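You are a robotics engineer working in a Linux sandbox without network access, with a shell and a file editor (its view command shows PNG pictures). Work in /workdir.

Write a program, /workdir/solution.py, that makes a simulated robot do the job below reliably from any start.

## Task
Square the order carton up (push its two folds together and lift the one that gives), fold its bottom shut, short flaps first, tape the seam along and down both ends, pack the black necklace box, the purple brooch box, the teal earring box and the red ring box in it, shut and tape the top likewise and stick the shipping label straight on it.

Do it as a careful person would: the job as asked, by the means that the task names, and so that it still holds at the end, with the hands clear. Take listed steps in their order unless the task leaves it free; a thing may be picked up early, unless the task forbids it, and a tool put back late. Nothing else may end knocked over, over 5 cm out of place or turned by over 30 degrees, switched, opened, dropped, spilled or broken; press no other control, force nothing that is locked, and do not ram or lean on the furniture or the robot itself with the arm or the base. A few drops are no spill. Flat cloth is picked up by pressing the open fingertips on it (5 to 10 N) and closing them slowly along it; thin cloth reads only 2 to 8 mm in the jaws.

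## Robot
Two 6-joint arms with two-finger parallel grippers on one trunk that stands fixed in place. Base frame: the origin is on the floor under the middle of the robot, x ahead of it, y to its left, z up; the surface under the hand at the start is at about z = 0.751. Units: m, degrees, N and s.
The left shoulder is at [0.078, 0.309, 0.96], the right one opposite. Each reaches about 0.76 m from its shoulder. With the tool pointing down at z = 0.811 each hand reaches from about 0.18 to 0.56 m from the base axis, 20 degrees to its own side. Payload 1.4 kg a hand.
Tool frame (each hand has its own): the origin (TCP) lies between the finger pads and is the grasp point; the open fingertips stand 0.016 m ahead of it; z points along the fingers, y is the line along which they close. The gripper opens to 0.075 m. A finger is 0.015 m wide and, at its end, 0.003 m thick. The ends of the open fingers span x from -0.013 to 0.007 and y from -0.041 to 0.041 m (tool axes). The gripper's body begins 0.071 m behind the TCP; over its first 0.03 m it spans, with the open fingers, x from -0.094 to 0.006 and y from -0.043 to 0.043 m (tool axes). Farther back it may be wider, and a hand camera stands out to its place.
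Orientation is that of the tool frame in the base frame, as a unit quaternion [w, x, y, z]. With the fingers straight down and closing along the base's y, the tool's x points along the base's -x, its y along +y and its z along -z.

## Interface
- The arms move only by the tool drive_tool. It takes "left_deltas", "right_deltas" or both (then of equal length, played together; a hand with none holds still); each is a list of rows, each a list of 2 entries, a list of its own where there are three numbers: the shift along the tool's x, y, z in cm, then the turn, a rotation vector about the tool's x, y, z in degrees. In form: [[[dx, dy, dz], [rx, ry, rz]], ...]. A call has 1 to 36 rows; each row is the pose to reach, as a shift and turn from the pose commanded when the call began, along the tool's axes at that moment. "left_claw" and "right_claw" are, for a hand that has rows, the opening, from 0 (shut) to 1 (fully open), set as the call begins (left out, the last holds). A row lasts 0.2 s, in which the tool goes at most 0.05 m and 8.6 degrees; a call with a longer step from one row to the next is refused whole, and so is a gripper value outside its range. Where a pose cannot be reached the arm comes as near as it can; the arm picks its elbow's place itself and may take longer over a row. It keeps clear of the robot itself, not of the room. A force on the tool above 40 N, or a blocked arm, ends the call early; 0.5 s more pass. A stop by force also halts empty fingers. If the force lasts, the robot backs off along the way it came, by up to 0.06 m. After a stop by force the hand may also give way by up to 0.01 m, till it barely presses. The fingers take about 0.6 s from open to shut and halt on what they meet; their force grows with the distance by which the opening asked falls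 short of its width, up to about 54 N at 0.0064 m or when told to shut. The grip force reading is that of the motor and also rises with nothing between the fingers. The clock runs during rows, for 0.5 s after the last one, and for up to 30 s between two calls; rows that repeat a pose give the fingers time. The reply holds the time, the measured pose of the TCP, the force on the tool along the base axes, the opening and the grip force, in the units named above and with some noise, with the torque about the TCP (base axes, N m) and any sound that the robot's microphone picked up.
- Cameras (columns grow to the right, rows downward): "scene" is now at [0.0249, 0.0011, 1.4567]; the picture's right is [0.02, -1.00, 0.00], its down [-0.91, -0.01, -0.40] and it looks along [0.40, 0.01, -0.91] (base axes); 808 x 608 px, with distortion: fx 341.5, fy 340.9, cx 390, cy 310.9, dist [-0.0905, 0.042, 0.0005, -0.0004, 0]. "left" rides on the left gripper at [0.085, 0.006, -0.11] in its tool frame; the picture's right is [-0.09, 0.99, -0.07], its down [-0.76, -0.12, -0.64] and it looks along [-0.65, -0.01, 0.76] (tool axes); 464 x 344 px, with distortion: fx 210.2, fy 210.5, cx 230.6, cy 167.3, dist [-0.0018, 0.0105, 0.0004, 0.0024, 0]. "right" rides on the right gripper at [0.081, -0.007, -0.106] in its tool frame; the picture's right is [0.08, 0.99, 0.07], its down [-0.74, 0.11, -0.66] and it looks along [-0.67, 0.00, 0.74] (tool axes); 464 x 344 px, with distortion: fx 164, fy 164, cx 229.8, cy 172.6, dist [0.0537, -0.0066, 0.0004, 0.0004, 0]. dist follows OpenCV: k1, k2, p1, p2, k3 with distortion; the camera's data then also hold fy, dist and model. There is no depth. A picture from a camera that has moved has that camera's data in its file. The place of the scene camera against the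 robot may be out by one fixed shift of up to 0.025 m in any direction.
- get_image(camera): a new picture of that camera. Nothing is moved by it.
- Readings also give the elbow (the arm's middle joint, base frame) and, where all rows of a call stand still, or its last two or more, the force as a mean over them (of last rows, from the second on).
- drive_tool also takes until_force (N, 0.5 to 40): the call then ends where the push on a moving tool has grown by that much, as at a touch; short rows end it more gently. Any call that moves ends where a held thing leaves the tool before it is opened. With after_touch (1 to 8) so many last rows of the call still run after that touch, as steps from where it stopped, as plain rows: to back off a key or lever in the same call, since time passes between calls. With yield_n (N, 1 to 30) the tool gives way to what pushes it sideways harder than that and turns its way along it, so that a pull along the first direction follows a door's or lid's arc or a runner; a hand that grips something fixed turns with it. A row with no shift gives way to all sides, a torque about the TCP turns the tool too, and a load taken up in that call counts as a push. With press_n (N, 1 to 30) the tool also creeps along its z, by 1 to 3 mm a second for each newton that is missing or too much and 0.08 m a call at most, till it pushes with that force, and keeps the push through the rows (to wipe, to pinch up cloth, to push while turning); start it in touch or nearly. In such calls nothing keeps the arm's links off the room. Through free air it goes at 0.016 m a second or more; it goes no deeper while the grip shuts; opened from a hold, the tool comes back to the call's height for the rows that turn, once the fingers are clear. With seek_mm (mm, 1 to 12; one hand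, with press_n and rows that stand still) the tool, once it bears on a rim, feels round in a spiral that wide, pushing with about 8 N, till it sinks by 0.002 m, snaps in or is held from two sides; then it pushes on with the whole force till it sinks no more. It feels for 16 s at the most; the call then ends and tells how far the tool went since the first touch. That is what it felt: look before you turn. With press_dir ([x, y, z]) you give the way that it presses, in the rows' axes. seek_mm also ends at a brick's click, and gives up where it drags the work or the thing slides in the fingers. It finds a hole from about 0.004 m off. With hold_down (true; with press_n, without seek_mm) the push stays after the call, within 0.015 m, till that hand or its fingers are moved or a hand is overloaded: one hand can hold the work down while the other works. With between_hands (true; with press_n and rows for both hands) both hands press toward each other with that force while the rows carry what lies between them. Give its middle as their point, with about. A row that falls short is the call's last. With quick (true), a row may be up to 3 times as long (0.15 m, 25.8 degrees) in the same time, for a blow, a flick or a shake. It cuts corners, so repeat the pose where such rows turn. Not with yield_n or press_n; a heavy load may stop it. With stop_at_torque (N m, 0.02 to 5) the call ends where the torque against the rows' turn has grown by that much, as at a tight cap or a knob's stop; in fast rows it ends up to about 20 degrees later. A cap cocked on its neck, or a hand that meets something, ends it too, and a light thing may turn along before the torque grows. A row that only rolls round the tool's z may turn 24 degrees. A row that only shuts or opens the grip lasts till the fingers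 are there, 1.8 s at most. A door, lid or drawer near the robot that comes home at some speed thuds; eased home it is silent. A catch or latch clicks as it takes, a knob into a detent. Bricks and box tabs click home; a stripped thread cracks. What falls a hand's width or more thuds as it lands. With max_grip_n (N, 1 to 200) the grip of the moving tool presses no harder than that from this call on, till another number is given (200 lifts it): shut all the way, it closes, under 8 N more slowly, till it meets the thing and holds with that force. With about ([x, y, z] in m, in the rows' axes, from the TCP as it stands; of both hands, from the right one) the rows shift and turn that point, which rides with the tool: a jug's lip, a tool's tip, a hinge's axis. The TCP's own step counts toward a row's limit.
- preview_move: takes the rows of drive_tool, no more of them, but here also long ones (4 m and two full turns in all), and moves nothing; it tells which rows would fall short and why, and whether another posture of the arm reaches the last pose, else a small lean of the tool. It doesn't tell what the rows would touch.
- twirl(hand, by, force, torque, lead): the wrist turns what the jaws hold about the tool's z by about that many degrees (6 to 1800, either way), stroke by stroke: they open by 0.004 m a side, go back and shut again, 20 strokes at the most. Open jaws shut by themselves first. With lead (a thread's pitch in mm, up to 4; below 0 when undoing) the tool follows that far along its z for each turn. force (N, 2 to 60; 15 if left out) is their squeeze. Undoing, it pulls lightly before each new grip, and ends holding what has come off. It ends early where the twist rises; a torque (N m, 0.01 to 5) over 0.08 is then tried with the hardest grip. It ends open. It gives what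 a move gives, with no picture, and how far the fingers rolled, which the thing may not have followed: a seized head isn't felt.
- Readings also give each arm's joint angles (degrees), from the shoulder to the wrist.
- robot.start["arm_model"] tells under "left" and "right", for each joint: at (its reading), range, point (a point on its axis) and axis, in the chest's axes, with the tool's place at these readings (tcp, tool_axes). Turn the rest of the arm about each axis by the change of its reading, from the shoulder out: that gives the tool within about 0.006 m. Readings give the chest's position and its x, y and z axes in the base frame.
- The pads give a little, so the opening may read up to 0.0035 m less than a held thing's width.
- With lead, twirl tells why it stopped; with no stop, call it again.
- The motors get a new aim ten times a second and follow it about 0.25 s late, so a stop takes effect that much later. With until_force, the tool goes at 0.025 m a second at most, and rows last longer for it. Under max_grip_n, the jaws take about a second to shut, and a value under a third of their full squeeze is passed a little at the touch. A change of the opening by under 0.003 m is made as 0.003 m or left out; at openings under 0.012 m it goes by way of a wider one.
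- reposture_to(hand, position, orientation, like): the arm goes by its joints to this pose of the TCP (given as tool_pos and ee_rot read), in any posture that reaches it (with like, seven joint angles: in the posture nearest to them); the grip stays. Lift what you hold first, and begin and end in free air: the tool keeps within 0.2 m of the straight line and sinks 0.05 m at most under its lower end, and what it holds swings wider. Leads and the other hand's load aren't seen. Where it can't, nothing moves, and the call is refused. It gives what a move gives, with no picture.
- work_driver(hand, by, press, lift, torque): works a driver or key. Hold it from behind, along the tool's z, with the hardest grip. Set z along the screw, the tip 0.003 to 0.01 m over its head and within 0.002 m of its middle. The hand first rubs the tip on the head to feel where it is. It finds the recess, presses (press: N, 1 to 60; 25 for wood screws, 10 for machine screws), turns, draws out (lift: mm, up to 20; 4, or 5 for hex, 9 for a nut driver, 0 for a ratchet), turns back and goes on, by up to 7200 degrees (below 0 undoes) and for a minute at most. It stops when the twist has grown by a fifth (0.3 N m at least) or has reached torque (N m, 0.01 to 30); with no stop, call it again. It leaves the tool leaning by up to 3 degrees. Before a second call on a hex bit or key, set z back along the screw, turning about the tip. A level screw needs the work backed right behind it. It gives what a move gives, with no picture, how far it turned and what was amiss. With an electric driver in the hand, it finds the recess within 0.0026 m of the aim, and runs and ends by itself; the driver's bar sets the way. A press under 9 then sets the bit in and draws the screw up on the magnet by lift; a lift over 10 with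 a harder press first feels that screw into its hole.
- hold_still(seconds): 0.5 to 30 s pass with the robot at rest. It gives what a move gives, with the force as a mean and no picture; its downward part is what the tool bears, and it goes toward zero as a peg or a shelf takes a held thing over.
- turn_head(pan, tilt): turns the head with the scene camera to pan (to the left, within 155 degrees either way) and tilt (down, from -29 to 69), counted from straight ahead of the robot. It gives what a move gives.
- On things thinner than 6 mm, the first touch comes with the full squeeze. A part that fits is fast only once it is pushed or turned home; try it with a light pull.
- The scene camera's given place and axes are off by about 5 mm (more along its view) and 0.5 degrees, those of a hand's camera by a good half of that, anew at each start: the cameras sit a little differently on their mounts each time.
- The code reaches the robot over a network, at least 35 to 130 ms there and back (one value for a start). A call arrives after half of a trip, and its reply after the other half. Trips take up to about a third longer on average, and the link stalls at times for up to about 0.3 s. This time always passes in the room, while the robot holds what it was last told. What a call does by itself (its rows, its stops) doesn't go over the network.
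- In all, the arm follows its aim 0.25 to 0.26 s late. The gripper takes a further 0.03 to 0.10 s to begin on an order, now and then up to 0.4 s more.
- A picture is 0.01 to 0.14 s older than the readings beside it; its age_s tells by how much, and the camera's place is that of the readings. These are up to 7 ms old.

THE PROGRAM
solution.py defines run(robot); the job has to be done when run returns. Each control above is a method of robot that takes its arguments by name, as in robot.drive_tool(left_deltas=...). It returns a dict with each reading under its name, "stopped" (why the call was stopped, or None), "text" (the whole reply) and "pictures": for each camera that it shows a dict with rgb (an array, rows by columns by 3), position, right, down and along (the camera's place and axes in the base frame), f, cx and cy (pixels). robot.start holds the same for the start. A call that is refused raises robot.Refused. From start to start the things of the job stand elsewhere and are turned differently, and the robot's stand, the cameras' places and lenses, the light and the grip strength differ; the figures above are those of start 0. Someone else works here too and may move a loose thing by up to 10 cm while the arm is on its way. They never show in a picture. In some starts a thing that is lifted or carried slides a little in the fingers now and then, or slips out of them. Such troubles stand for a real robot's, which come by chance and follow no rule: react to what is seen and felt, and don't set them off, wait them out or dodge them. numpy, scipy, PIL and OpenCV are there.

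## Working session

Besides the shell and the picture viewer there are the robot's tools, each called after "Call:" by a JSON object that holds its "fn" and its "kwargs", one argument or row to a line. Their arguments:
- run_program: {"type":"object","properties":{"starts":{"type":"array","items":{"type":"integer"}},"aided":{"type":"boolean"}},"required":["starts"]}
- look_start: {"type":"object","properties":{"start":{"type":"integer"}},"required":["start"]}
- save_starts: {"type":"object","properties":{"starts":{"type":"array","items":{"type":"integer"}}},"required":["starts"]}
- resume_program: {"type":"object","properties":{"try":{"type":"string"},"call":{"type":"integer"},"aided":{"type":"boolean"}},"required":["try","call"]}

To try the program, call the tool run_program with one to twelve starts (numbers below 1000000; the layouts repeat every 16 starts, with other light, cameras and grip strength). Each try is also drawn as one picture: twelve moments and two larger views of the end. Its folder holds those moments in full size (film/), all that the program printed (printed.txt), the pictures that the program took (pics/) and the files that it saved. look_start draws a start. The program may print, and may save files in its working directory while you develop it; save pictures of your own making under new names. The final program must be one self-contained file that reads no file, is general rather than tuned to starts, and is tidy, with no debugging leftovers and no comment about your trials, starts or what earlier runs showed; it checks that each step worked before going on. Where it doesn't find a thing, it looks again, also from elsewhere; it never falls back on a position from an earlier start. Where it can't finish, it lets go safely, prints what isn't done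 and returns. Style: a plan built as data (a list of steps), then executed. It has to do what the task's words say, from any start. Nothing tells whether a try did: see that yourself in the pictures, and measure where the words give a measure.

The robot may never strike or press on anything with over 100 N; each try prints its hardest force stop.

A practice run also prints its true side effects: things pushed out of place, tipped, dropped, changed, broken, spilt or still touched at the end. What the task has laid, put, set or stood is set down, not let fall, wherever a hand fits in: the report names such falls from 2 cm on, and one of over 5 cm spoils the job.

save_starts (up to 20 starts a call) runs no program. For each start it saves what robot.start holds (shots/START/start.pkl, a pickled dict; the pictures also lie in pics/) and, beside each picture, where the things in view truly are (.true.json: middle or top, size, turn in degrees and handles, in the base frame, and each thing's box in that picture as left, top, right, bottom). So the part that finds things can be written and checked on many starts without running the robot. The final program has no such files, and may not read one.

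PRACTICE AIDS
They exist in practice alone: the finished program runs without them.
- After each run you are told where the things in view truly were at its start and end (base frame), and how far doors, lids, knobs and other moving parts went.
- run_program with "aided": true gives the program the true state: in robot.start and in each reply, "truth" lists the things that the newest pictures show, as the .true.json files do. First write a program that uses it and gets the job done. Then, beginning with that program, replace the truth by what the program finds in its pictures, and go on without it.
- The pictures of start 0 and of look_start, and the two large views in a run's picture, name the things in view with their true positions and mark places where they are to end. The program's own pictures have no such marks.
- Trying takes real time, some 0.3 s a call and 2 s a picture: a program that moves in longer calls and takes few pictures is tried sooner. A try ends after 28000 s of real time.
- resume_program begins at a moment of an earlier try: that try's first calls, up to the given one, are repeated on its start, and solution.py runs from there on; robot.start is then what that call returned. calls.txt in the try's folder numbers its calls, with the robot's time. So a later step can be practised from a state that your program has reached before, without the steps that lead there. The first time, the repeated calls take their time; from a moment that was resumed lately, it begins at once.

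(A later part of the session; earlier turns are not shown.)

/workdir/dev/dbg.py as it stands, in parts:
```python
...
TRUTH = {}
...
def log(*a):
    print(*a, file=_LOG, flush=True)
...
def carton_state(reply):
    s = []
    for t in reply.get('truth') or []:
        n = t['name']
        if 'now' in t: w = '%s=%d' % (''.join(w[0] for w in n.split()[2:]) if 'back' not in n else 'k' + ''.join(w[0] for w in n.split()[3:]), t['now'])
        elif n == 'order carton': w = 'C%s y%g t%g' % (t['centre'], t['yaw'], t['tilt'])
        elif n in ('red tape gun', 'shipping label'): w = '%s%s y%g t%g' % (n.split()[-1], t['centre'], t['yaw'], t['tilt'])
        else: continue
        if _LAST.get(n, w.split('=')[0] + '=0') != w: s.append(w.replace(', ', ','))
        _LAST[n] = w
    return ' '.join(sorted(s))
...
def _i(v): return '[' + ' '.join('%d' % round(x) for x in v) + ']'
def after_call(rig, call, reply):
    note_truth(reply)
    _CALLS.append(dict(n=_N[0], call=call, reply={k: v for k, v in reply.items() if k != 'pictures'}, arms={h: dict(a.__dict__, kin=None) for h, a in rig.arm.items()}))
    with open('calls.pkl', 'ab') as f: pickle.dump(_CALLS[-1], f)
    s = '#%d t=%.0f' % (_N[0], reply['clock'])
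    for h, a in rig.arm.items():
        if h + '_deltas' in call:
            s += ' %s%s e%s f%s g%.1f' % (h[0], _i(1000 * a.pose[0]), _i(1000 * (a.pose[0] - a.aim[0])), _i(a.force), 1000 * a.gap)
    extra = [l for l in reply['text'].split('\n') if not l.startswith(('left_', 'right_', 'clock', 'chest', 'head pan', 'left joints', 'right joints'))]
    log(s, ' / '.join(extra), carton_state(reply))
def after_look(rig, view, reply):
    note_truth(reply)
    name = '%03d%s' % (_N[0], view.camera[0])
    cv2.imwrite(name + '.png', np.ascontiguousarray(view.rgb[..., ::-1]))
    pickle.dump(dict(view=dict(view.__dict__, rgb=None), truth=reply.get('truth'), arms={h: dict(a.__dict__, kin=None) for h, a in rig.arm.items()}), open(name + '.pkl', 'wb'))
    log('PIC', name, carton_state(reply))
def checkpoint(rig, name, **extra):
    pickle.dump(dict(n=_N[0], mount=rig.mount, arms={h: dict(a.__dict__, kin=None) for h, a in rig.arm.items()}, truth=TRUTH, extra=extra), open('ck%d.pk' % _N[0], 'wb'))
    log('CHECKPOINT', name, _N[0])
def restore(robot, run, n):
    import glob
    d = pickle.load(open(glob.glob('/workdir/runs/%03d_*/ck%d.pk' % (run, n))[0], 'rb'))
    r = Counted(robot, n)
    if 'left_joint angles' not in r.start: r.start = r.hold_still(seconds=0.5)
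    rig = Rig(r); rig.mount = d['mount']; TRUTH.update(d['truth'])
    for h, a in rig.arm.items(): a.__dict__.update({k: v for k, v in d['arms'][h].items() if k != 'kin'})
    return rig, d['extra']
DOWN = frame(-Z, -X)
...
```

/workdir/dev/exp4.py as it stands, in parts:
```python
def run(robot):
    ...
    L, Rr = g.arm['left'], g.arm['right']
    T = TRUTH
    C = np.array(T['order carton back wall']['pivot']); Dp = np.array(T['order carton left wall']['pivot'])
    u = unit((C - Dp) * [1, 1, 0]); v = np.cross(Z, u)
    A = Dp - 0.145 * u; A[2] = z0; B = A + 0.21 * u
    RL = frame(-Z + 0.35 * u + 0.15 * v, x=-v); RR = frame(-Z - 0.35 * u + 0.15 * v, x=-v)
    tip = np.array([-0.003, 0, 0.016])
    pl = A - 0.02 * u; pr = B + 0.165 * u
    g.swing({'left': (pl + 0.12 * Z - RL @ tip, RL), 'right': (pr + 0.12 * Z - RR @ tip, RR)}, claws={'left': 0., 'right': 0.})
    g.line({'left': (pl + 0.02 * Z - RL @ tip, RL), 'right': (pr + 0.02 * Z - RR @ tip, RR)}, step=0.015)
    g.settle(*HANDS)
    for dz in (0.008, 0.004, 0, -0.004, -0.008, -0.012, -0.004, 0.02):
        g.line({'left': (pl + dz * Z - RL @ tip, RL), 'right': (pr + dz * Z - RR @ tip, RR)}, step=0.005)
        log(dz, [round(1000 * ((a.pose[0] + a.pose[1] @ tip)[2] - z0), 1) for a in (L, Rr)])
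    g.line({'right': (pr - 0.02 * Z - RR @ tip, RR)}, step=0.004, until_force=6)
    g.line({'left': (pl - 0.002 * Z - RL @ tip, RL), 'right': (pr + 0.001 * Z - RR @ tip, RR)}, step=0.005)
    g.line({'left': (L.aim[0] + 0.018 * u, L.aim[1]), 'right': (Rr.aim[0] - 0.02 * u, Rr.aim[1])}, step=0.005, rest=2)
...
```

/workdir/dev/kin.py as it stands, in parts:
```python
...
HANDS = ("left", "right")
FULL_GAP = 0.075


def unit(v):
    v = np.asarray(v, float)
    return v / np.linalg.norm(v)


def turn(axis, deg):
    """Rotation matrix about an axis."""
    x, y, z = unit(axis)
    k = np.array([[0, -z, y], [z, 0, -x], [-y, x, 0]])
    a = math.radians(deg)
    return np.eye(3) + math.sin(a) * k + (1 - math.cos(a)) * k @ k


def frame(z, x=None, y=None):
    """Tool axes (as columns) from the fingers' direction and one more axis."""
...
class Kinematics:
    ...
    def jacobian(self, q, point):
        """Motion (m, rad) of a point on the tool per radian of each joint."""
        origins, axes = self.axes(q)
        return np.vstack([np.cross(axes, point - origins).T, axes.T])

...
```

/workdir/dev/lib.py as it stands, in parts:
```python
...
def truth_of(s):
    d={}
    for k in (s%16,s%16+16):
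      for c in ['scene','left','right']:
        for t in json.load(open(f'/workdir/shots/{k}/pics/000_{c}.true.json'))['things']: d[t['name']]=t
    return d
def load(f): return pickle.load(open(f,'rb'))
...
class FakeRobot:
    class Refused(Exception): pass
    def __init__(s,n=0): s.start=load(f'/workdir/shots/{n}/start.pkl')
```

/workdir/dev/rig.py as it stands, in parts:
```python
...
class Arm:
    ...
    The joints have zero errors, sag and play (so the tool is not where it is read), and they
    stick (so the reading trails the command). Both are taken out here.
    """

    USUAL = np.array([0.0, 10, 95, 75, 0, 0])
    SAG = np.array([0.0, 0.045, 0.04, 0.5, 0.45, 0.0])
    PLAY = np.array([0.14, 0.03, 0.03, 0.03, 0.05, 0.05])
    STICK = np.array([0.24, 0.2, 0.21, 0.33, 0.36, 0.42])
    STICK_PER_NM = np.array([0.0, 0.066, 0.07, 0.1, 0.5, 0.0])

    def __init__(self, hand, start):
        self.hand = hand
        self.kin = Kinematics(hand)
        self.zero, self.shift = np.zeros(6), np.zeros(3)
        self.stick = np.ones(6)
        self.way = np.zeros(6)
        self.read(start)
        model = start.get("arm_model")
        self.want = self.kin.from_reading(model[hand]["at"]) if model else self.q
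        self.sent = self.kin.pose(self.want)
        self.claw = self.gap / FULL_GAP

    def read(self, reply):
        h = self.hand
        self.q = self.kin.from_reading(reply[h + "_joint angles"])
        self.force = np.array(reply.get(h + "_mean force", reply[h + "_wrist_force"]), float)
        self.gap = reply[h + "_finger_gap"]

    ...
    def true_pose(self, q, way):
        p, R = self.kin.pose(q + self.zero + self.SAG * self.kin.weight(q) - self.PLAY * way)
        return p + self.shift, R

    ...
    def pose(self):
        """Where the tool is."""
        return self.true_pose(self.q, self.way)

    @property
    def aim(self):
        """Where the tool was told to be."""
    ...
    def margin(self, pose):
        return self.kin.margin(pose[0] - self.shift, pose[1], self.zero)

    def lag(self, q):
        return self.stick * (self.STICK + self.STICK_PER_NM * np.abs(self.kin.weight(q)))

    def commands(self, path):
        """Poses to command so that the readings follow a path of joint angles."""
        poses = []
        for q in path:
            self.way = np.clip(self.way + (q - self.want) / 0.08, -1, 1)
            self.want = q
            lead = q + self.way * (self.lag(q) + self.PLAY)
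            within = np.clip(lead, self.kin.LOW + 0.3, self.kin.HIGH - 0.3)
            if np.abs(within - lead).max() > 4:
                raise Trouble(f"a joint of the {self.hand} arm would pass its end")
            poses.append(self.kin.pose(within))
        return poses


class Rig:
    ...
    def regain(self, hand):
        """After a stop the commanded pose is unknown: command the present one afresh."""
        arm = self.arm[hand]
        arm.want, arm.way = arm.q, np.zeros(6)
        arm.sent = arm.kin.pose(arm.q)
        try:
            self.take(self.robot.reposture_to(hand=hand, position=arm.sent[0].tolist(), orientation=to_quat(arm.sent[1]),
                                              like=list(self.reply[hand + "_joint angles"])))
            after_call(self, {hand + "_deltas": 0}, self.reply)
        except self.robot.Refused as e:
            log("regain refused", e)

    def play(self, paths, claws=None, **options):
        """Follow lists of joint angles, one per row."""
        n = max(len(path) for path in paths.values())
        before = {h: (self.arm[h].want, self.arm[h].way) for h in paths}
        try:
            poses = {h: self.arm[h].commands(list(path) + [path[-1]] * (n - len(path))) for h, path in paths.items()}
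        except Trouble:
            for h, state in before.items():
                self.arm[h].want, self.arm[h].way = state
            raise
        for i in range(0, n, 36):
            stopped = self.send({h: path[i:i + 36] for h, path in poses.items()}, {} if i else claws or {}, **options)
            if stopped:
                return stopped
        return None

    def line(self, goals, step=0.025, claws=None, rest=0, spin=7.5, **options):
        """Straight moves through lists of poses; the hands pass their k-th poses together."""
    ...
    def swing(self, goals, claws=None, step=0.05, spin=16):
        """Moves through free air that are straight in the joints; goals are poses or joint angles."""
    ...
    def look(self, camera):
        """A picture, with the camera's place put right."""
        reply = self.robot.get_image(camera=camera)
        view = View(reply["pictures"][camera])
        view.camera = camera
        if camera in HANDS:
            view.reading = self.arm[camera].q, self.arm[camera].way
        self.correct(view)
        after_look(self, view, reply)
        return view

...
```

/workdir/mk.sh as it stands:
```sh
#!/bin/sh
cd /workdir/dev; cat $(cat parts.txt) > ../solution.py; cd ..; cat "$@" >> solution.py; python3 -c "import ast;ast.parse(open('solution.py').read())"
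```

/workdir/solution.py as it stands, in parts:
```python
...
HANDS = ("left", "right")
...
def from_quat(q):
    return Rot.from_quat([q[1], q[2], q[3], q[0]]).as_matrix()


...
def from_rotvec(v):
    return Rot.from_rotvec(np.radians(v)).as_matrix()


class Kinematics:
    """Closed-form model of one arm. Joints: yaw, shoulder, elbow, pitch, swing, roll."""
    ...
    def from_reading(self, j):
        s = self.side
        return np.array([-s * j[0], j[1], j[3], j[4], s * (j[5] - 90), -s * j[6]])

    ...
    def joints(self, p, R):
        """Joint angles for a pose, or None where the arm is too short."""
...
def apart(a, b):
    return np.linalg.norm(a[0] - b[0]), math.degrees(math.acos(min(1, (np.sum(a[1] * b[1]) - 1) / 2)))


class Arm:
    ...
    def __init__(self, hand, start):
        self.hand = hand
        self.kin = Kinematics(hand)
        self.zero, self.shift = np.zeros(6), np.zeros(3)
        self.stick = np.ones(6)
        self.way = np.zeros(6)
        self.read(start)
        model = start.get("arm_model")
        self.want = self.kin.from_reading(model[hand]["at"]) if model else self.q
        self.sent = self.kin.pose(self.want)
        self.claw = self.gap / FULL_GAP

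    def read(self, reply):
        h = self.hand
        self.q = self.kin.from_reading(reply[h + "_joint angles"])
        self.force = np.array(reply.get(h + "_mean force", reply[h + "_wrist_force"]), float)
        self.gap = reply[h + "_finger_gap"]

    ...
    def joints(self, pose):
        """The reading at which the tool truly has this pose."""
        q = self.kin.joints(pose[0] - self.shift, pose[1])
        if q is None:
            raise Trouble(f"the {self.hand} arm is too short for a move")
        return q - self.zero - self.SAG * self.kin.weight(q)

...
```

```bash
cd /workdir && cat dev/cam.py dev/calib.py; ls runs; cat runs/008_start3/log.txt | cut -c1-260
```

```text
class View:
    """One picture with its lens and its place."""

    def __init__(self, pic):
        self.rgb = np.ascontiguousarray(pic["rgb"], np.uint8)
        self.p = np.array(pic["position"], float)
        u, _, vt = np.linalg.svd(np.column_stack([pic["right"], pic["down"], pic["along"]]))
        self.R = u @ vt
        self.given = self.p, self.R
        self.f = np.array([pic["f"], pic.get("fy", pic["f"])], float)
        self.c = np.array([pic["cx"], pic["cy"]], float)
        self.dist = np.array(pic.get("dist", np.zeros(5)), float)

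    def project(self, points):
        """Pixels of points; those behind or far beside the camera land far outside the picture."""
        local = (np.asarray(points, float) - self.p) @ self.R
        depth = np.maximum(local[..., 2], 1e-3)
        x, y = local[..., 0] / depth, local[..., 1] / depth
        k1, k2, p1, p2, k3 = self.dist
        r2 = np.minimum(x * x + y * y, 3.5)
        s = 1 + r2 * (k1 + r2 * (k2 + r2 * k3))
        a, b = np.clip(x, -2, 2), np.clip(y, -2, 2)
        return np.stack([x * s + 2 * p1 * a * b + p2 * (r2 + 2 * a * a),
                         y * s + p1 * (r2 + 2 * b * b) + 2 * p2 * a * b], -1) * self.f + self.c

    def rays(self, pixels):
        pixels = np.asarray(pixels, float)
        K = np.array([[self.f[0], 0, self.c[0]], [0, self.f[1], self.c[1]], [0, 0, 1]])
        n = cv2.undistortPointsIter(pixels.reshape(-1, 1, 2), K, self.dist, None, None, (cv2.TERM_CRITERIA_COUNT, 25, 0))
        return (np.c_[n.reshape(-1, 2), np.ones(len(n))] @ self.R.T).reshape(pixels.shape[:-1] + (3,))

    def on_level(self, pixels, z):
        d = self.rays(pixels)
        return self.p + d * ((z - self.p[2]) / d[..., 2:])

    def inside(self, pixels, border=2):
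        h, w = self.rgb.shape[:2]
        return ((pixels[..., 0] >= border) & (pixels[..., 0] < w - 1 - border)
                & (pixels[..., 1] >= border) & (pixels[..., 1] < h - 1 - border))


def sample(image, pixels):
    """Image values between the pixels."""
    grid = np.asarray(pixels, np.float32)
    flat = grid.reshape(-1, grid.shape[-2], 2)
    return cv2.remap(image, flat, None, cv2.INTER_LINEAR, borderMode=cv2.BORDER_REPLICATE).reshape(grid.shape[:-1] + image.shape[2:])


def colour_planes(view):
    """The picture as lightness and two colour differences, which shadows change little."""
    if not hasattr(view, "planes"):
        r, g, b = np.log(cv2.GaussianBlur(view.rgb.astype(np.float32), (0, 0), 0.6) + 12).transpose(2, 0, 1)
        view.planes = np.dstack([0.3 * r + 0.5 * g + 0.2 * b, r - g, (r + g) / 2 - b])
    return view.planes


def strung(segments, counts=None, spacing=0.005):
    """Points along segments (n x 2 x 3), their directions, and how many each segment got."""
    segments = np.asarray(segments, float)
    runs = segments[:, 1] - segments[:, 0]
    lengths = np.linalg.norm(runs, axis=1)
    if counts is None:
        counts = np.maximum(1, np.round(lengths / spacing)).astype(int)
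    owner = np.repeat(np.arange(len(counts)), counts)
    share = (np.arange(len(owner)) - np.repeat(np.cumsum(counts) - counts, counts) + 0.5) / counts[owner]
    return segments[owner, 0] + share[:, None] * runs[owner], (runs / lengths[:, None])[owner], counts


def edge_profile(view, points, directions, reach, mix):
    """How sharply the picture changes across the expected edges, within reach pixels of them."""
    pixels = view.project(points)
    along = view.project(points + 1e-4 * directions) - pixels
    along /= np.linalg.norm(along, axis=1, keepdims=True) + 1e-12
    normal = along[:, ::-1] * [1, -1]
    offsets = np.arange(-reach - 1, reach + 1.1, 0.5)
    strip = pixels[:, None] + offsets[:, None] * normal[:, None]
    values = sum(sample(colour_planes(view), strip + s * along[:, None]) for s in (-1.2, 0, 1.2)) / 3
    return pixels, normal, offsets[2:-2], np.linalg.norm((values[:, 4:] - values[:, :-4]) * mix, axis=2)


def fit_edges(views, model, x, spread, reaches=(6, 4, 3, 2, 2), seen=None, mix=(1, 2, 2), faint=0.05, spacing=0.005):
    """Move a wire model onto the pictures' edges.

    model(x, view) gives the segments, seen(x, view, points) which points of them show.
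    Returns the parameters and the share of visible points that lie on an edge.
    """
    x, spread = np.array(x, float), np.array(spread, float)
    first, share = x.copy(), 0.0
    for reach in reaches:
        slopes, misses, weights = [], [], []
        for view in views:
            points, directions, counts = strung(model(x, view), spacing=spacing)
            pixels, normal, offsets, strength = edge_profile(view, points, directions, reach, mix)
            rows = np.arange(len(points))
            inner = strength[:, 1:-1]
            peaks = np.where((inner >= strength[:, :-2]) & (inner >= strength[:, 2:]), inner, 0)
            k = (np.sqrt(peaks) * np.exp(-0.5 * (offsets[1:-1] / reach) ** 2)).argmax(1)
            low, top, high = strength[rows, k], strength[rows, k + 1], strength[rows, k + 2]
            shown = view.inside(pixels) & (seen(x, view, points) if seen else True)
            moved = [view.project(strung(model(x + 0.01 * e, view), counts)[0]) - pixels for e in np.diag(spread)]
            slopes.append(100 * np.sum(np.array(moved) * normal, 2).T[shown])
            misses.append((offsets[k + 1] + np.clip(0.25 * (high - low) / (2 * top - low - high + 1e-9), -0.25, 0.25))[shown])
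            weights.append(np.clip(peaks[rows, k] / faint - 1, 0, 1)[shown])
        slope, miss, weight = np.vstack(slopes), np.concatenate(misses), np.concatenate(weights)
        step = np.zeros(len(x))
        for scale in (reach, reach / 2, reach / 3, reach / 4):
            w = weight / (1 + ((miss - slope @ step) / scale) ** 2) ** 2 / 2
            step = np.linalg.solve((slope.T * w) @ slope + np.eye(len(x)), (slope.T * w) @ miss - (x - first) / spread)
        x += step * spread
        share = float(np.sum(weight * (np.abs(miss - slope @ step) < 1)) / max(len(miss), 12))
    return x, share


# ---------------------------------------------------------------- self-calibration

MIRROR = np.array([-1, 1, 1, 1, -1, -1])
SURVEY = np.array([[15, 25, 66, 80, 6, 6], [-17, 25, 55, 82, 14, -60], [8, 8, 98, 52, -12, -80],
                   [27, -15, 138, 20, -22, -23], [37, -4, 116, 35, -29, 15], [11, 38, 58, 82, -2, 87],
                   [-14, 12, 100, 42, 35, 80], [-32, 0, 142, 4, 59, 50], [-32, 0, 108, 45, 32, -20]], float)
ASIDE = np.array([-70.0, 8, 90, 75, 0, 0])


def both(q):
    return {"left": q * MIRROR, "right": q}


def features(view):
    """Directions (camera axes) and descriptors of the picture's spots, the gripper left out."""
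    spots, words = cv2.SIFT_create(1500, contrastThreshold=0.015).detectAndCompute(cv2.cvtColor(view.rgb, cv2.COLOR_RGB2GRAY), None)
    rays = view.rays(np.array([s.pt for s in spots]) - 0.25)
    rays /= np.linalg.norm(rays, axis=1, keepdims=True)
    return rays @ view.R, np.sqrt(words / words.sum(1, keepdims=True))


def skew(a, b, base):
    """Angle by which two rays from the ends of a base line miss each other."""
    spread = np.sum(np.cross(a, base) ** 2 + np.cross(b, base) ** 2, -1)
    return np.sum(np.cross(a, b) * base, -1) / np.sqrt(spread + 1e-12)


def match_views(views):
    found = [features(v) for v in views]
    pairs = []
    for i, j in zip(*np.triu_indices(len(views), 1)):
        alike = found[i][1] @ found[j][1].T
        own, other = np.arange(len(alike)), alike.argmax(1)
        best, mutual = alike[own, other].copy(), alike.argmax(0)[other] == own
        alike[own, other] = 0
        keep = mutual & (1 - best < 0.65 * (1 - alike.max(1)))
        a, b = found[i][0][keep], found[j][0][other[keep]]
        ra, rb, base = a @ views[i].R.T, b @ views[j].R.T, unit(views[j].p - views[i].p)
        keep = (np.abs(skew(ra, rb, base)) < 0.1) & (ra @ base > rb @ base - 0.1)
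        if views[i].camera == views[j].camera:
            keep &= np.linalg.norm(a - b, axis=1) > 0.02
        if keep.sum() > 3:
            pairs.append(np.c_[np.tile([i, j], (keep.sum(), 1)), a[keep], b[keep]])
    pairs = np.vstack(pairs)
    return pairs[:, 0].astype(int), pairs[:, 1].astype(int), pairs[:, 2:5], pairs[:, 5:]


def calibrate(rig, views):
    """Find the joints' zero errors and the cameras' seats that make all pictures agree.

    Returns the points of the room that the pictures have in common.
    """
    i, j, a, b = match_views(views)
    seat = [0.002] * 3 + [0.25] * 3
    zero = [0.4, 0.4, 0.4, 2.5, 2.5, 3.0]
    spread = np.array(zero + seat + zero + seat + [0.01] * 3 + [0.6] * 3 + [0.003] * 6)
    slack = np.tile([0.0004] * 3 + [0.07] * 3, len(views))
    shared, size = len(spread), len(spread) + len(slack)

    def places(x):
        errors = (x[:shared] * spread).reshape(6, 6)
        for k, h in enumerate(HANDS):
            rig.arm[h].set_errors(errors[2 * k], errors[5, 3 * k:3 * k + 3])
            rig.mount[h] = errors[2 * k + 1]
        rig.mount["scene"] = errors[4]
        for v in views:
            rig.correct(v)
        return np.array([np.r_[v.p, rotvec(v.R @ v.given[1].T)] for v in views]) + (x[shared:] * slack).reshape(-1, 6)

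    given = np.array([v.given[1] for v in views])

    def lines(first, second):
        return (np.einsum("nij,nj->ni", (from_rotvec(first[:, 3:]) @ given)[i], a),
                np.einsum("nij,nj->ni", (from_rotvec(second[:, 3:]) @ given)[j], b), second[j, :3] - first[i, :3])

    x, nudges = np.zeros(size), 1e-5 * np.eye(6)
    cells = np.repeat(np.arange(len(i)), 12), (np.c_[i, j].repeat(6, 1) * 6 + np.arange(12) % 6).ravel()
    for k, scale in enumerate([0.05, 0.03, 0.03, 0.02, 0.012, 0.008, 0.005, 0.005, 0.003, 0.003] + [0.002] * 20):
        if k in (0, 10):
            moved = np.stack([(places(x + 0.01 * e) - places(x - 0.01 * e)).ravel() / 0.02 for e in np.eye(size)[:shared]], 1)
            chain = np.c_[moved, np.diag(slack)]
        at = places(x)
        miss = skew(*lines(at, at))
        slope = np.stack([skew(*lines(at + e, at)) for e in nudges] + [skew(*lines(at, at + e)) for e in nudges], 1)
        weight = 1 / (1 + (miss / scale) ** 2) / scale
        slope = csr_matrix((((slope - miss[:, None]) * 1e5 * weight[:, None]).ravel(), cells), shape=(len(i), len(slack)))
        x -= np.linalg.solve(chain.T @ (slope.T @ slope).toarray() @ chain + np.eye(size), chain.T @ (slope.T @ (weight * miss)) + x)
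    at = places(x)
    rig.debug = x[shared:].reshape(-1, 6), slope, at
    ra, rb, base = lines(at, at)
    across = np.cross(ra, rb)
    good = (np.abs(skew(ra, rb, base)) < 0.003) & (np.linalg.norm(across, axis=1) > 0.3)
    reach = np.sum(np.cross(base, rb) * across, 1) / (np.sum(across ** 2, 1) + 1e-12)
    return (at[i, :3] + ra * reach[:, None])[good & (reach > 0.1)]


def table_height(points):
    """The level at which most points near the robot lie."""
    z = points[(points[:, 0] > 0.2) & (points[:, 0] < 0.75) & (np.abs(points[:, 1]) < 0.6), 2]
    levels = np.arange(0.725, 0.775, 0.0002)
    return levels[np.exp(-0.5 * ((z[:, None] - levels) / 0.0012) ** 2).sum(0).argmax()]


def survey(rig):
    views = []
    rig.take(rig.robot.turn_head(pan=-12, tilt=58))
    for q in SURVEY:
        rig.swing(both(q))
        rig.take(rig.robot.hold_still(seconds=0.5))
        views += [rig.look(h) for h in HANDS]
    rig.swing(both(ASIDE))
    views.append(rig.look("scene"))
    return views, calibrate(rig, views)
002_start0
003_start0
005_start3
006_start15
007_start3
008_start3
#41 t=34 l[371 60 998] e[1 0 -2] f[2 0 1] g75.0 r[401 -99 899] e[0 1 -1] f[-2 -2 -2] g75.0  C[0.466,-0.13,0.746] y-87 t0 kw=178 label[0.595,0.101,0.82] y-95 t0 lw=2
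#42 t=34 r[400 -98 899] e[0 1 -1] f[-4 -3 0] g75.0  
PIC 043l gun[0.552,-0.458,0.774] y28 t0
#44 t=36 r[401 -98 898] e[1 2 -2] f[-3 -1 0] g0.0  
PIC 045l 
#46 t=38 r[441 -131 899] e[1 -1 -1] f[2 1 0] g0.0  
#47 t=38 r[441 -131 899] e[1 -1 -1] f[4 2 0] g0.0  
PIC 048l 
#49 t=40 r[441 -130 900] e[1 0 0] f[4 2 0] g75.0  
PIC 050l 
#51 t=42 r[469 -403 876] e[0 -2 -1] f[-7 2 -2] g0.0  
#52 t=44 l[451 -8 876] e[-1 0 -2] f[-6 4 0] g0.0  
#53 t=46 l[450 -8 768] e[-2 0 -1] f[1 0 1] g0.0 r[467 -403 768] e[-2 -2 -1] f[5 -2 0] g0.0  
#54 t=47 l[449 -8 758] e[-3 0 3] f[0 1 5] g0.0 r[467 -403 758] e[-2 -2 -1] f[0 0 2] g0.0  
#55 t=48 r[468 -382 758] e[0 0 -1] f[7 -4 -2] g0.0  gun[0.553,-0.457,0.774] y28 t0
CHECKPOINT at folds 55
PIC 056r rw=2
PIC 057l C[0.466,-0.122,0.746] y-87 t0
#58 t=50 r[469 -377 758] e[1 -3 -1] f[7 -5 -2] g0.0  C[0.466,-0.118,0.747] y-87 t0
#59 t=51 r[470 -376 768] e[1 -4 -3] f[3 -3 -3] g0.0  C[0.467,-0.117,0.749] y-87 t2
PIC 060s 
#61 t=53 r[474 -374 792] e[5 -8 -1] f[5 -5 -2] g0.0  C[0.468,-0.117,0.756] y-86 t5
PIC 062s 
#63 t=57 r[478 -360 848] e[12 -33 -1] f[5 -10 1] g0.0  C[0.469,-0.114,0.773] y-85 t15
PIC 064s 
#65 t=61 r[512 -323 898] e[50 -86 14] f[8 -18 7] g0.0  C[0.481,-0.099,0.788] y-78 t23
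PIC 066s 
#67 t=64 r[541 -299 904] e[81 -105 27] f[4 -20 8] g0.0  C[0.49,-0.084,0.79] y-72 t25
PIC 068s 
#69 t=68 r[471 -347 828] e[4 -8 -2] f[-5 1 0] g0.0  C[0.467,-0.096,0.768] y-87 t12 kw=177
PIC 070s 

#72 t=75 l[451 23 853] e[0 0 -2] f[0 -1 -2] g0.0 r[467 -382 828] e[-1 -3 -2] f[-8 4 0] g0.0  C[0.463,-0.098,0.747] y-87 t0 kw=178
PIC 073s 
```

View /workdir/start0/pics/000_scene.png

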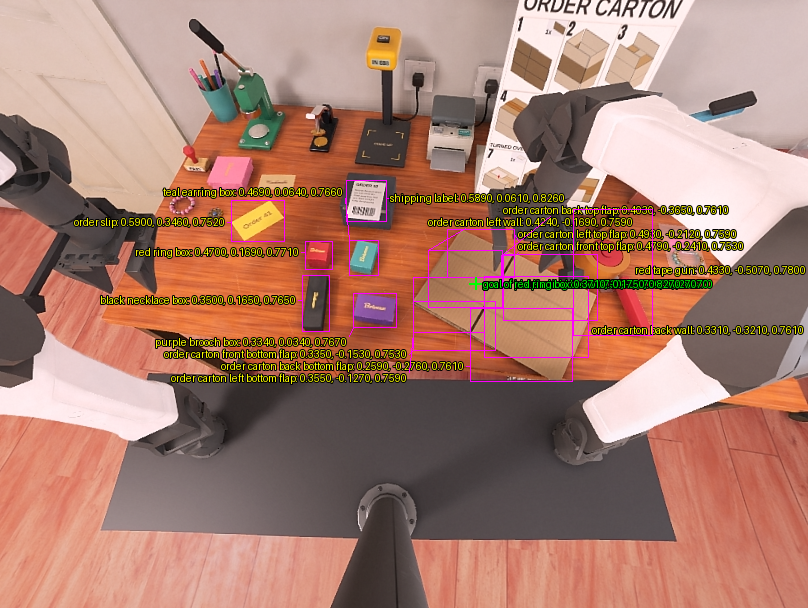

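```bash
cd /workdir && python3 -c "
import sys; sys.path.insert(0,'dev')
from lib import *
T=truth_of(3)
for n,t in T.items():
    if 'carton' in n or 'gun' in n or 'label' in n or 'goal' in n:
        print({k:v for k,v in t.items() if k not in ('box','pixels')})
"; ls runs/008_start3; cat runs/008_start3/*.txt | head -0; python3 -c "
import json
d=json.load(open('/workdir/shots/3/pics/000_scene.true.json')); print([k for k in d]); print({k:v for k,v in d.items() if k!='things'})"
```

```text
{'name': 'order carton', 'centre': [0.466, -0.129, 0.746], 'size': [0.21, 0.095, 0.003], 'yaw': -87.0, 'tilt': 0, 'foot_top_z': [0.745, 0.748]}
{'name': 'order carton inside', 'top': [0.424, -0.131, 0.82], 'size': [0.198, 0.133], 'yaw': -87.0}
{'name': 'shipping label', 'centre': [0.595, 0.101, 0.82], 'size': [0.076, 0.114, 0.0], 'yaw': -95.0, 'tilt': 0, 'foot_top_z': [0.819, 0.821]}
{'name': 'order carton left bottom flap', 'centre': [0.384, -0.101, 0.752], 'handles': [[0.357, -0.125, 0.753]], 'moves': 'turns', 'axis': [0.05, -1.0, 0.03], 'pivot': [0.421, -0.099, 0.752], 'now': 0.0, 'shut_open': [90.0, 0.0]}
{'name': 'order carton front bottom flap', 'centre': [0.382, -0.133, 0.746], 'handles': [[0.352, -0.101, 0.746]], 'moves': 'turns', 'axis': [-0.05, 1.0, 0.0], 'pivot': [0.419, -0.132, 0.746], 'now': 0.0, 'shut_open': [90.0, 0.0]}
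{'name': 'order carton left wall', 'centre': [0.465, -0.097, 0.752], 'moves': 'turns', 'axis': [-1.0, -0.05, 0.0], 'pivot': [0.468, -0.169, 0.753], 'now': 2.0, 'shut_open': [90.0, 0.0]}
{'name': 'order carton back bottom flap', 'centre': [0.389, -0.278, 0.755], 'handles': [[0.362, -0.313, 0.755]], 'moves': 'turns', 'axis': [0.05, -1.0, 0.0], 'pivot': [0.425, -0.276, 0.755], 'now': 0.0, 'shut_open': [90.0, 0.0]}
{'name': 'order carton back wall', 'centre': [0.473, -0.274, 0.755], 'moves': 'turns', 'axis': [-1.0, -0.05, 0.0], 'pivot': [0.478, -0.379, 0.753], 'now': 178.0, 'shut_open': [90.0, 0.0]}
{'name': 'order carton left top flap', 'centre': [0.545, -0.093, 0.752], 'handles': [[0.574, -0.092, 0.752]], 'moves': 'turns', 'axis': [-0.05, 1.0, -0.03], 'pivot': [0.509, -0.095, 0.752], 'now': 0.0, 'shut_open': [90.0, 0.0]}
{'name': 'order carton front top flap', 'centre': [0.55, -0.126, 0.746], 'handles': [[0.579, -0.124, 0.746]], 'moves': 'turns', 'axis': [0.05, -1.0, 0.0], 'pivot': [0.514, -0.127, 0.746], 'now': 0.0, 'shut_open': [90.0, 0.0]}
{'name': 'order carton back top flap', 'centre': [0.557, -0.27, 0.755], 'handles': [[0.585, -0.269, 0.755]], 'moves': 'turns', 'axis': [-0.05, 1.0, 0.0], 'pivot': [0.52, -0.272, 0.755], 'now': 0.0, 'shut_open': [90.0, 0.0]}
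{'name': 'label feeder', 'centre': [0.621, 0.099, 0.782], 'size': [0.12, 0.118, 0.075], 'yaw': -95.0, 'tilt': 0, 'foot_top_z': [0.745, 0.82]}
043l.pkl
043l.png
045l.pkl
045l.png
048l.pkl
048l.png
050l.pkl
050l.png
056r.pkl
056r.png
057l.pkl
057l.png
060s.pkl
060s.png
062s.pkl
062s.png
064s.pkl
064s.png
066s.pkl
066s.png
068s.pkl
068s.png
070s.pkl
070s.png
073s.pkl
073s.png
calls.pkl
calls.txt
ck55.pk
film
film.png
log.txt
pics
printed.txt
solution.py
['time_s', 'things']
{'time_s': 0.0}
```

```bash
cd /workdir && python3 - <<'E'
s=open('dev/rig.py').read()
s=s.replace('''    STICK_PER_NM = np.array([0.0, 0.066, 0.07, 0.1, 0.5, 0.0])
''','''    STICK_PER_NM = np.array([0.0, 0.066, 0.07, 0.1, 0.5, 0.0])
    GIVE = np.degrees(1 / np.array([80.0, 80, 80, 10, 10, 10]))
''')
s=s.replace('''        self.way = np.zeros(6)
        self.read(start)''','''        self.way = np.zeros(6)
        self.push, self.at = np.zeros(3), TIP
        self.read(start)''')
s=s.replace('''        return self.true_pose(self.q, self.way)

    @property
    def aim''','''        return self.true_pose(self.bent, self.way)

    @property
    def bent(self):
        return self.q - self.SAG * self.strain(self.q, self.push)

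    def strain(self, q, push):
        """Joint torques with which the point `at` of the tool exerts a force."""
        p, R = self.kin.pose(q)
        return self.kin.jacobian(q, p + R @ self.at)[:3].T @ push

    @property
    def aim''')
s=s.replace('''    def commands(self, path):
        """Poses to command so that the readings follow a path of joint angles."""
        poses = []
        for q in path:
''','''    def commands(self, path, push=None):
        """Poses to command so that the readings follow a path of joint angles while the push changes."""
        poses = []
        for q, self.push in zip(path, np.linspace(self.push, self.push if push is None else push, len(path) + 1)[1:]):
''')
s=s.replace("lead = q + self.way * (self.lag(q) + self.PLAY)\n","lead = q + self.way * (self.lag(q) + self.PLAY) + (self.GIVE + self.SAG) * self.strain(q, self.push)\n")
s=s.replace("arm.want, arm.way = arm.q, np.zeros(6)\n","arm.want, arm.way, arm.push = arm.q, np.zeros(6), np.zeros(3)\n")
s=s.replace("def play(self, paths, claws=None, **options):","def play(self, paths, claws=None, push=None, **options):")
s=s.replace("before = {h: (self.arm[h].want, self.arm[h].way) for h in paths}","before = {h: (self.arm[h].want, self.arm[h].way, self.arm[h].push) for h in paths}")
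s=s.replace("self.arm[h].want, self.arm[h].way = state","self.arm[h].want, self.arm[h].way, self.arm[h].push = state")
s=s.replace("commands(list(path) + [path[-1]] * (n - len(path))) for","commands(list(path) + [path[-1]] * (n - len(path)), (push or {}).get(h)) for")
s=s.replace("view.reading = self.arm[camera].q, self.arm[camera].way","view.reading = self.arm[camera].bent, self.arm[camera].way")
open('dev/rig.py','w').write(s)
s=open('dev/kin.py').read()
s=s.replace("FULL_GAP = 0.075\n","FULL_GAP = 0.075\nTIP = np.array([0.0, 0.0, 0.015])\n")
open('dev/kin.py','w').write(s)
s=open('dev/dbg.py').read()
s=s.replace("w = '%s=%d' % (","w = '%s=%s' % (").replace("n.split()[3:]), t['now'])","n.split()[3:]), ('%.1f' if 1 < abs(t['now']) < 4 else '%.0f') % t['now']).replace('=-0', '=0')")
s=s.replace("        if 'now' in t: w","        if n in ('order carton back wall', 'order carton right wall') and any(o['name'] == 'order carton left wall' for o in reply['truth']): continue\n        if 'now' in t: w")
open('dev/dbg.py','w').write(s)
E
cat > dev/exp6.py <<'E'

def wall(): return TRUTH['order carton left wall']['now']
def folds(z0):
    T = TRUTH; off = np.array([-.0035, .0005, -.0025])
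    C = np.array(T['order carton back wall']['pivot']) + off; Dp = np.array(T['order carton left wall']['pivot']) + off
    u = unit((C - Dp) * [1, 1, 0]); v = np.cross(Z, u)
    A = np.array(T['order carton']['centre']) + off - 0.105 * u; A[2] = z0
    return A, u, v
def run(robot):
    g, ex = restore(robot, 7, 40); z0 = ex['z0']
    L, Rr = g.arm['left'], g.arm['right']
    g.look('scene')
    tip = np.array([0.007, 0, 0.015]); first = True
    for tl, tr in ((0, 0), (8, -8), (-8, -8), (4, -3)):
        A, u, v = folds(z0); log('TILT', tl, tr)
        RL = turn(v, -tl) @ frame(-Z, x=u); RR = turn(v, tr) @ frame(-Z, x=-u)
        pl = A - RL @ tip; pr = A + 0.355 * u - RR @ tip
        log(L.margin((pl, RL)), Rr.margin((pr, RR)))
        if first:
            g.swing({'left': (pl - 0.012 * u + 0.12 * Z, RL), 'right': (pr + 0.012 * u + 0.12 * Z, RR)}, claws={'left': 0.45, 'right': 0.45}); first = False
        g.line({'left': (pl - 0.01 * u + 0.012 * Z, RL), 'right': (pr + 0.01 * u + 0.012 * Z, RR)}, step=0.015)
        g.line({'left': (pl - 0.007 * u + 0.0 * Z, RL), 'right': (pr + 0.007 * u + 0.002 * Z, RR)}, step=0.005)
        g.line({'left': (pl - 0.002 * u + 0.0 * Z, RL), 'right': (pr - 0.002 * u + 0.002 * Z, RR)}, step=0.005, rest=2)
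        for F in (5, 10, 15, 20):
            g.line({'left': L.aim, 'right': Rr.aim}, rest=4, push={'left': F * 0.8 * u - 6 * Z, 'right': -F * u})
            g.line({'right': (pr - 0.002 * u + 0.012 * Z, RR)}, step=0.003, rest=3)
            if wall() > 5: break
        g.look('scene')
        if wall() > 5: break
        g.line({'right': (pr - 0.002 * u + 0.002 * Z, RR)}, step=0.003)
        g.line({'left': L.aim, 'right': Rr.aim}, rest=8, push={'left': 0 * u, 'right': 0 * u})
        g.line({'left': (pl - 0.015 * u + 0.012 * Z, RL), 'right': (pr + 0.015 * u + 0.012 * Z, RR)}, step=0.015)
    r = g.robot.hold_still(seconds=2); log(carton_state(r))
    g.look('left'); g.look('right'); g.look('scene')
E
./mk.sh dev/exp6.py
```

```text
(no output)
```

Call:
{"fn": "resume_program", "kwargs": {
  "try": "007_start3",
  "call": 40,
  "aided": true
}}

```text
start 3: the program crashed; ended at 30 s after 1 calls; force stops 0; side effects: none; picture: runs/009_start3/film.png
truly, at the start (base frame, m): order carton middle [0.466, -0.13, 0.746], turned -87.0 degrees; black necklace box middle [0.392, 0.201, 0.759], turned -120.0 degrees; order carton inside top [0.424, -0.132, 0.82], turned -87.0 degrees; purple brooch box middle [0.351, 0.082, 0.761], turned -90.0 degrees; teal earring box middle [0.457, 0.096, 0.76], turned -101.0 degrees; red ring box middle [0.498, 0.204, 0.765], turned -83.0 degrees; shipping label middle [0.595, 0.101, 0.82], turned -95.0 degrees; order carton left bottom flap middle [0.384, -0.101, 0.752], turned to 0.0 degrees (shut 90.0, open 0.0); order carton front bottom flap middle [0.382, -0.133, 0.746], turned to 0.0 degrees (shut 90.0, open 0.0); order carton left wall middle [0.465, -0.097, 0.752], turned to 2.0 degrees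 (shut 90.0, open 0.0); order carton back bottom flap middle [0.389, -0.278, 0.755], turned to 0.0 degrees (shut 90.0, open 0.0); order carton back wall middle [0.473, -0.274, 0.755], turned to 178.0 degrees (shut 90.0, open 0.0); order carton left top flap middle [0.545, -0.093, 0.752], turned to 0.0 degrees (shut 90.0, open 0.0); order carton front top flap middle [0.55, -0.126, 0.746], turned to 0.0 degrees (shut 90.0, open 0.0); order carton back top flap middle [0.557, -0.271, 0.755], turned to 0.0 degrees (shut 90.0, open 0.0); label feeder middle [0.621, 0.098, 0.782], turned -95.0 degrees
truly, at the end (base frame, m): black necklace box middle [0.392, 0.201, 0.759], turned -120.0 degrees; order carton inside top [0.424, -0.132, 0.82], turned -87.0 degrees; purple brooch box middle [0.351, 0.082, 0.761], turned -90.0 degrees; teal earring box middle [0.457, 0.096, 0.76], turned -101.0 degrees; red ring box middle [0.498, 0.204, 0.765], turned -83.0 degrees; shipping label middle [0.595, 0.101, 0.82], turned -95.0 degrees
truly, parts that move: order carton left bottom flap turns from 90 (shut) to 0 (open) degrees: 0 at the start, 0 to 0 on the way, 0 at the end; order carton front bottom flap turns from 90 (shut) to 0 (open) degrees: 0 at the start, 0 to 0 on the way, 0 at the end; order carton left wall turns from 90 (shut) to 0 (open) degrees: 2 at the start, 2 to 2 on the way, 2 at the end; order carton back bottom flap turns from 90 (shut) to 0 (open) degrees: 0 at the start, 0 to 0 on the way, 0 at the end; order carton back wall turns from 90 (shut) to 0 (open) degrees: 178 at the start, 178 to 178 on the way, 178 at the end; order carton left top flap turns from 90 (shut) to 0 (open) degrees: 0 at the start, 0 to 0 on the way, 0 at the end; order carton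 front top flap turns from 90 (shut) to 0 (open) degrees: 0 at the start, 0 to 0 on the way, 0 at the end; order carton back top flap turns from 90 (shut) to 0 (open) degrees: 0 at the start, 0 to 0 on the way, 0 at the end
Traceback (most recent call last):
  File "solution.py", line 678, in run
    g.swing({'left': (pl - 0.012 * u + 0.12 * Z, RL), 'right': (pr + 0.012 * u + 0.12 * Z, RR)}, claws={'left': 0.45, 'right': 0.45}); first = False
    ~~~~~~~^^^^^^^^^^^^^^^^^^^^^^^^^^^^^^^^^^^^^^^^^^^^^^^^^^^^^^^^^^^^^^^^^^^^^^^^^^^^^^^^^^^^^^^^^^^^^^^^^^^^^^^^^^^^^^^^^^^^^^^^^^
  File "solution.py", line 323, in swing
    return self.play({h: path[1:] for h, path in paths.items()}, claws)
           ~~~~~~~~~^^^^^^^^^^^^^^^^^^^^^^^^^^^^^^^^^^^^^^^^^^^^^^^^^^^
  File "solution.py", line 285, in play
    poses = {h: self.arm[h].commands(list(path) + [path[-1]] * (n - len(path)), (push or {}).get(h)) for h, path in paths.items()}
                ~~~~~~~~~~~~~~~~~~~~^^^^^^^^^^^^^^^^^^^^^^^^^^^^^^^^^^^^^^^^^^^^^^^^^^^^^^^^^^^^^^^^
  File "solution.py", line 230, in commands
    raise Trouble(f"a joint of the {self.hand} arm would pass its end")
<run_path>.Trouble: a joint of the left arm would pass its end
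```

```bash
cd /workdir && ./lg 70 200
```

```text
/workdir/runs/009_start3/
PIC 041s label[0.595,0.101,0.82] y-95 t0
TILT 0 0
-9.250194076430603 34.915811705915864
```

```bash
cd /workdir && python3 - <<'E'
s=open('dev/exp6.py').read()
s=s.replace("RL = turn(v, -tl) @ frame(-Z, x=u);","RL = turn(v, -tl - 11) @ frame(-Z, x=-v);")
s=s.replace("pl = A - RL @ tip;","pl = A - RL @ [0, -0.003, 0.015];")
s=s.replace("claws={'left': 0.45,","claws={'left': 0.,")
s=s.replace("((0, 0), (8, -8), (-8, -8), (4, -3))","((8, -8), (0, 0), (-8, -8), (4, -3))")
open('dev/exp6.py','w').write(s)
E
./mk.sh dev/exp6.py
```

```text
(no output)
```

Call:
{"fn": "resume_program", "kwargs": {
  "try": "007_start3",
  "call": 40,
  "aided": true
}}

```text
start 3: the program crashed; ended at 35 s after 2 calls; force stops 0; side effects: none; picture: runs/010_start3/film.png
truly, at the start (base frame, m): order carton middle [0.466, -0.13, 0.746], turned -87.0 degrees; black necklace box middle [0.392, 0.201, 0.759], turned -120.0 degrees; order carton inside top [0.424, -0.132, 0.82], turned -87.0 degrees; purple brooch box middle [0.351, 0.082, 0.761], turned -90.0 degrees; teal earring box middle [0.457, 0.096, 0.76], turned -101.0 degrees; red ring box middle [0.498, 0.204, 0.765], turned -83.0 degrees; shipping label middle [0.595, 0.101, 0.82], turned -95.0 degrees; order carton left bottom flap middle [0.384, -0.101, 0.752], turned to 0.0 degrees (shut 90.0, open 0.0); order carton front bottom flap middle [0.382, -0.133, 0.746], turned to 0.0 degrees (shut 90.0, open 0.0); order carton left wall middle [0.465, -0.097, 0.752], turned to 2.0 degrees (shut 90.0, open 0.0); order carton back bottom flap middle [0.389, -0.278, 0.755], turned to 0.0 degrees (shut 90.0, open 0.0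); order carton back wall middle [0.473, -0.274, 0.755], turned to 178.0 degrees (shut 90.0, open 0.0); order carton left top flap middle [0.545, -0.093, 0.752], turned to 0.0 degrees (shut 90.0, open 0.0); order carton front top flap middle [0.55, -0.126, 0.746], turned to 0.0 degrees (shut 90.0, open 0.0); order carton back top flap middle [0.557, -0.271, 0.755], turned to 0.0 degrees (shut 90.0, open 0.0); label feeder middle [0.621, 0.098, 0.782], turned -95.0 degrees
truly, at the end (base frame, m): black necklace box middle [0.392, 0.201, 0.759], turned -120.0 degrees; order carton inside top [0.424, -0.132, 0.82], turned -87.0 degrees; purple brooch box middle [0.351, 0.082, 0.761], turned -90.0 degrees; teal earring box middle [0.457, 0.096, 0.76], turned -101.0 degrees; red ring box middle [0.498, 0.204, 0.765], turned -83.0 degrees; shipping label middle [0.595, 0.101, 0.82], turned -95.0 degrees; order carton left wall middle [0.465, -0.097, 0.752], turned to 2.0 degrees (shut 90.0, open 0.0); red tape gun middle [0.552, -0.458, 0.774], turned 28.0 degrees; order carton left bottom flap middle [0.384, -0.101, 0.752], turned to 0.0 degrees (shut 90.0, open 0.0); order carton back wall middle [0.473, -0.274, 0.755], turned to 178.0 degrees (shut 90.0, open 0.0); order carton left top flap middle [0.545, -0.093, 0.752], turned to 0.0 degrees (shut 90.0, open 0.0); order carton back bottom flap middle [0.389, -0.278, 0.755], turned to 0.0 degrees (shut 90.0, open 0.0); order carton back top flap middle [0.557, -0.271, 0.755], turned to 0.0 degrees (shut 90.0, open 0.0); order carton front bottom flap middle [0.382, -0.133, 0.746], turned to 0.0 degrees (shut 90.0, open 0.0); order carton front top flap middle [0.55, -0.126, 0.746], turned to 0.0 degrees (shut 90.0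, open 0.0); label feeder middle [0.621, 0.098, 0.782], turned -95.0 degrees
truly, parts that move: order carton left bottom flap turns from 90 (shut) to 0 (open) degrees: 0 at the start, 0 to 0 on the way, 0 at the end; order carton front bottom flap turns from 90 (shut) to 0 (open) degrees: 0 at the start, 0 to 0 on the way, 0 at the end; order carton left wall turns from 90 (shut) to 0 (open) degrees: 2 at the start, 2 to 2 on the way, 2 at the end; order carton back bottom flap turns from 90 (shut) to 0 (open) degrees: 0 at the start, 0 to 0 on the way, 0 at the end; order carton back wall turns from 90 (shut) to 0 (open) degrees: 178 at the start, 178 to 178 on the way, 178 at the end; order carton left top flap turns from 90 (shut) to 0 (open) degrees: 0 at the start, 0 to 0 on the way, 0 at the end; order carton front top flap turns from 90 (shut) to 0 (open) degrees: 0 at the start, 0 to 0 on the way, 0 at the end; order carton back top flap turns from 90 (shut) to 0 (open) degrees: 0 at the start, 0 to 0 on the way, 0 at the end
Traceback (most recent call last):
  File "solution.py", line 678, in run
    g.swing({'left': (pl - 0.012 * u + 0.12 * Z, RL), 'right': (pr + 0.012 * u + 0.12 * Z, RR)}, claws={'left': 0., 'right': 0.45}); first = False
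    ~~~~~~~^^^^^^^^^^^^^^^^^^^^^^^^^^^^^^^^^^^^^^^^^^^^^^^^^^^^^^^^^^^^^^^^^^^^^^^^^^^^^^^^^^^^^^^^^^^^^^^^^^^^^^^^^^^^^^^^^^^^^^^^
  File "solution.py", line 323, in swing
    return self.play({h: path[1:] for h, path in paths.items()}, claws)
           ~~~~~~~~~^^^^^^^^^^^^^^^^^^^^^^^^^^^^^^^^^^^^^^^^^^^^^^^^^^^
  File "solution.py", line 291, in play
    stopped = self.send({h: path[i:i + 36] for h, path in poses.items()}, {} if i else claws or {}, **options)
  File "solution.py", line 262, in send
    after_call(self, options, reply)
    ~~~~~~~~~~^^^^^^^^^^^^^^^^^^^^^^
  File "solution.py", line 636, in after_call
    log(s, ' / '.join(extra), carton_state(reply))
                              ~~~~~~~~~~~~^^^^^^^
  File "solution.py", line 611, in carton_state
    if 'now' in t: w = '%s=%s' % (''.join(w[0] for w in n.split()[2:]) if 'back' not in n else 'k' + ''.join(w[0] for w in n.split()[3:]), ('%.1f' if 1 < abs(t['now']) < 4 else '%.0f') % t['now']).replace('=-0', '=0')
                                 ^^^^^^^^^^^^^^^^^^^^^^^^^^^^^^^^^^^^^^^^^^^^^^^^^^^^^^^^^^^^^^^^^^^^^^^^^^^^^^^^^^^^^^^^^^^^^^^^^^^^^^^^^^^^^^^^^^^^^^^^^^^^^^^^^^^^^^^^^^^^^^^^^^^^^^^^^^^^^^^^^^^^^^^^^^^
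AttributeError: 'tuple' object has no attribute 'replace'
```

```bash
cd /workdir && ./lg 70 200
```

```text
/workdir/runs/010_start3/
PIC 041s label[0.595,0.101,0.82] y-95 t0
TILT 8 -8
25.158444244583677 36.78684703641326
```

```bash
cd /workdir && python3 - <<'E'
s=open('dev/dbg.py').read()
s=s.replace("% t['now']).replace('=-0', '=0')","% t['now']); w = w.replace('=-0', '=0')")
s=s.replace("    return rig, d['extra']","    if hasattr(type(robot), 'DRY'): robot.adopt(rig, d['truth'])\n    return rig, d['extra']")
s=s.replace("def after_call(rig, call, reply):\n","def after_call(rig, call, reply):\n    if not _LOG: return\n")
s=s.replace("def after_look(rig, view, reply):\n","def after_look(rig, view, reply):\n    if not _LOG: return\n")
s=s.replace("def checkpoint(rig, name, **extra):\n","def checkpoint(rig, name, **extra):\n    if not _LOG: return\n")
open('dev/dbg.py','w').write(s)
E
cat > dev/dry.py <<'E'
# dry run of solution.py on a purely kinematic robot
import sys, pickle, runpy, numpy as np
S = runpy.run_path('/workdir/solution.py'); globals().update({k: v for k, v in S.items() if not k.startswith('__')})
class Dry:
    DRY = 1
    class Refused(Exception): pass
    def __init__(s, n):
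        s.start = pickle.load(open(f'/workdir/shots/{n}/start.pkl', 'rb')); s.kin = {h: Kinematics(h) for h in HANDS}
        s.pose = {h: s.kin[h].pose(s.kin[h].from_reading(s.start['arm_model'][h]['at'])) for h in HANDS}; s.gap = dict(left=.075, right=.075); s.t = 0; s.truth = []; s.n = 0
    def adopt(s, rig, truth):
        s.pose = {h: a.sent for h, a in rig.arm.items()}; s.truth = list(truth.values())
    def reply(s):
        r = dict(s.start, stopped=None, text='', clock=s.t, truth=s.truth); s.n += 1
        for h in HANDS:
            q = s.kin[h].joints(*s.pose[h]); d = s.kin[h].side
            r[h + '_joint angles'] = [-d * q[0], q[1], 0, q[2], q[3], d * q[4] + 90, -d * q[5]]; r[h + '_finger_gap'] = s.gap[h]
        return r
    def drive_tool(s, **k):
        for h in HANDS:
            if h + '_deltas' in k:
                rows = k[h + '_deltas']; assert 1 <= len(rows) <= 36; p, R = s.pose[h]; last = p, R; m = 3 if k.get('quick') else 1
                for d, r in rows:
                    new = p + R @ d / 100, R @ from_rotvec(r); a, b = apart(last, new); last = new
                    if a > .05 * m or b > 8.6 * m: raise s.Refused('step too long')
                s.pose[h] = last
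                if h + '_claw' in k: s.gap[h] = k[h + '_claw'] * .075
        s.t += .5 + .2 * len(rows); return s.reply()
    def hold_still(s, seconds): s.t += seconds; return s.reply()
    def get_image(s, camera): return s.reply()
    def turn_head(s, pan, tilt): return s.reply()
    def reposture_to(s, hand, position, orientation, like=None): s.pose[hand] = np.array(position), from_quat(orientation); return s.reply()
r = Dry(int(sys.argv[1]) if len(sys.argv) > 1 else 3); run(r); print('dry ok: %d calls, %.0f s' % (r.n, r.t))
E
cat > mk.sh <<'E'
#!/bin/sh
cd /workdir/dev; cat $(cat parts.txt) > ../solution.py; cd ..; cat "$@" >> solution.py; cd /tmp; python3 /workdir/dev/dry.py 2>&1 | tail -${T:-8} | cut -c1-200
E
./mk.sh dev/exp6.py
```

```text
TILT 0 0
19.30611054619728 34.915811705915864
TILT -8 -8
9.77687383007399 36.78684703641326
TILT 4 -3
22.475604023087143 35.67141948154618
C[0.466,-0.13,0.746] y-87 t0 gun[0.552,-0.458,0.774] y28 t0 label[0.595,0.101,0.82] y-95 t0 lw=2.0
dry ok: 66 calls, 86 s
```

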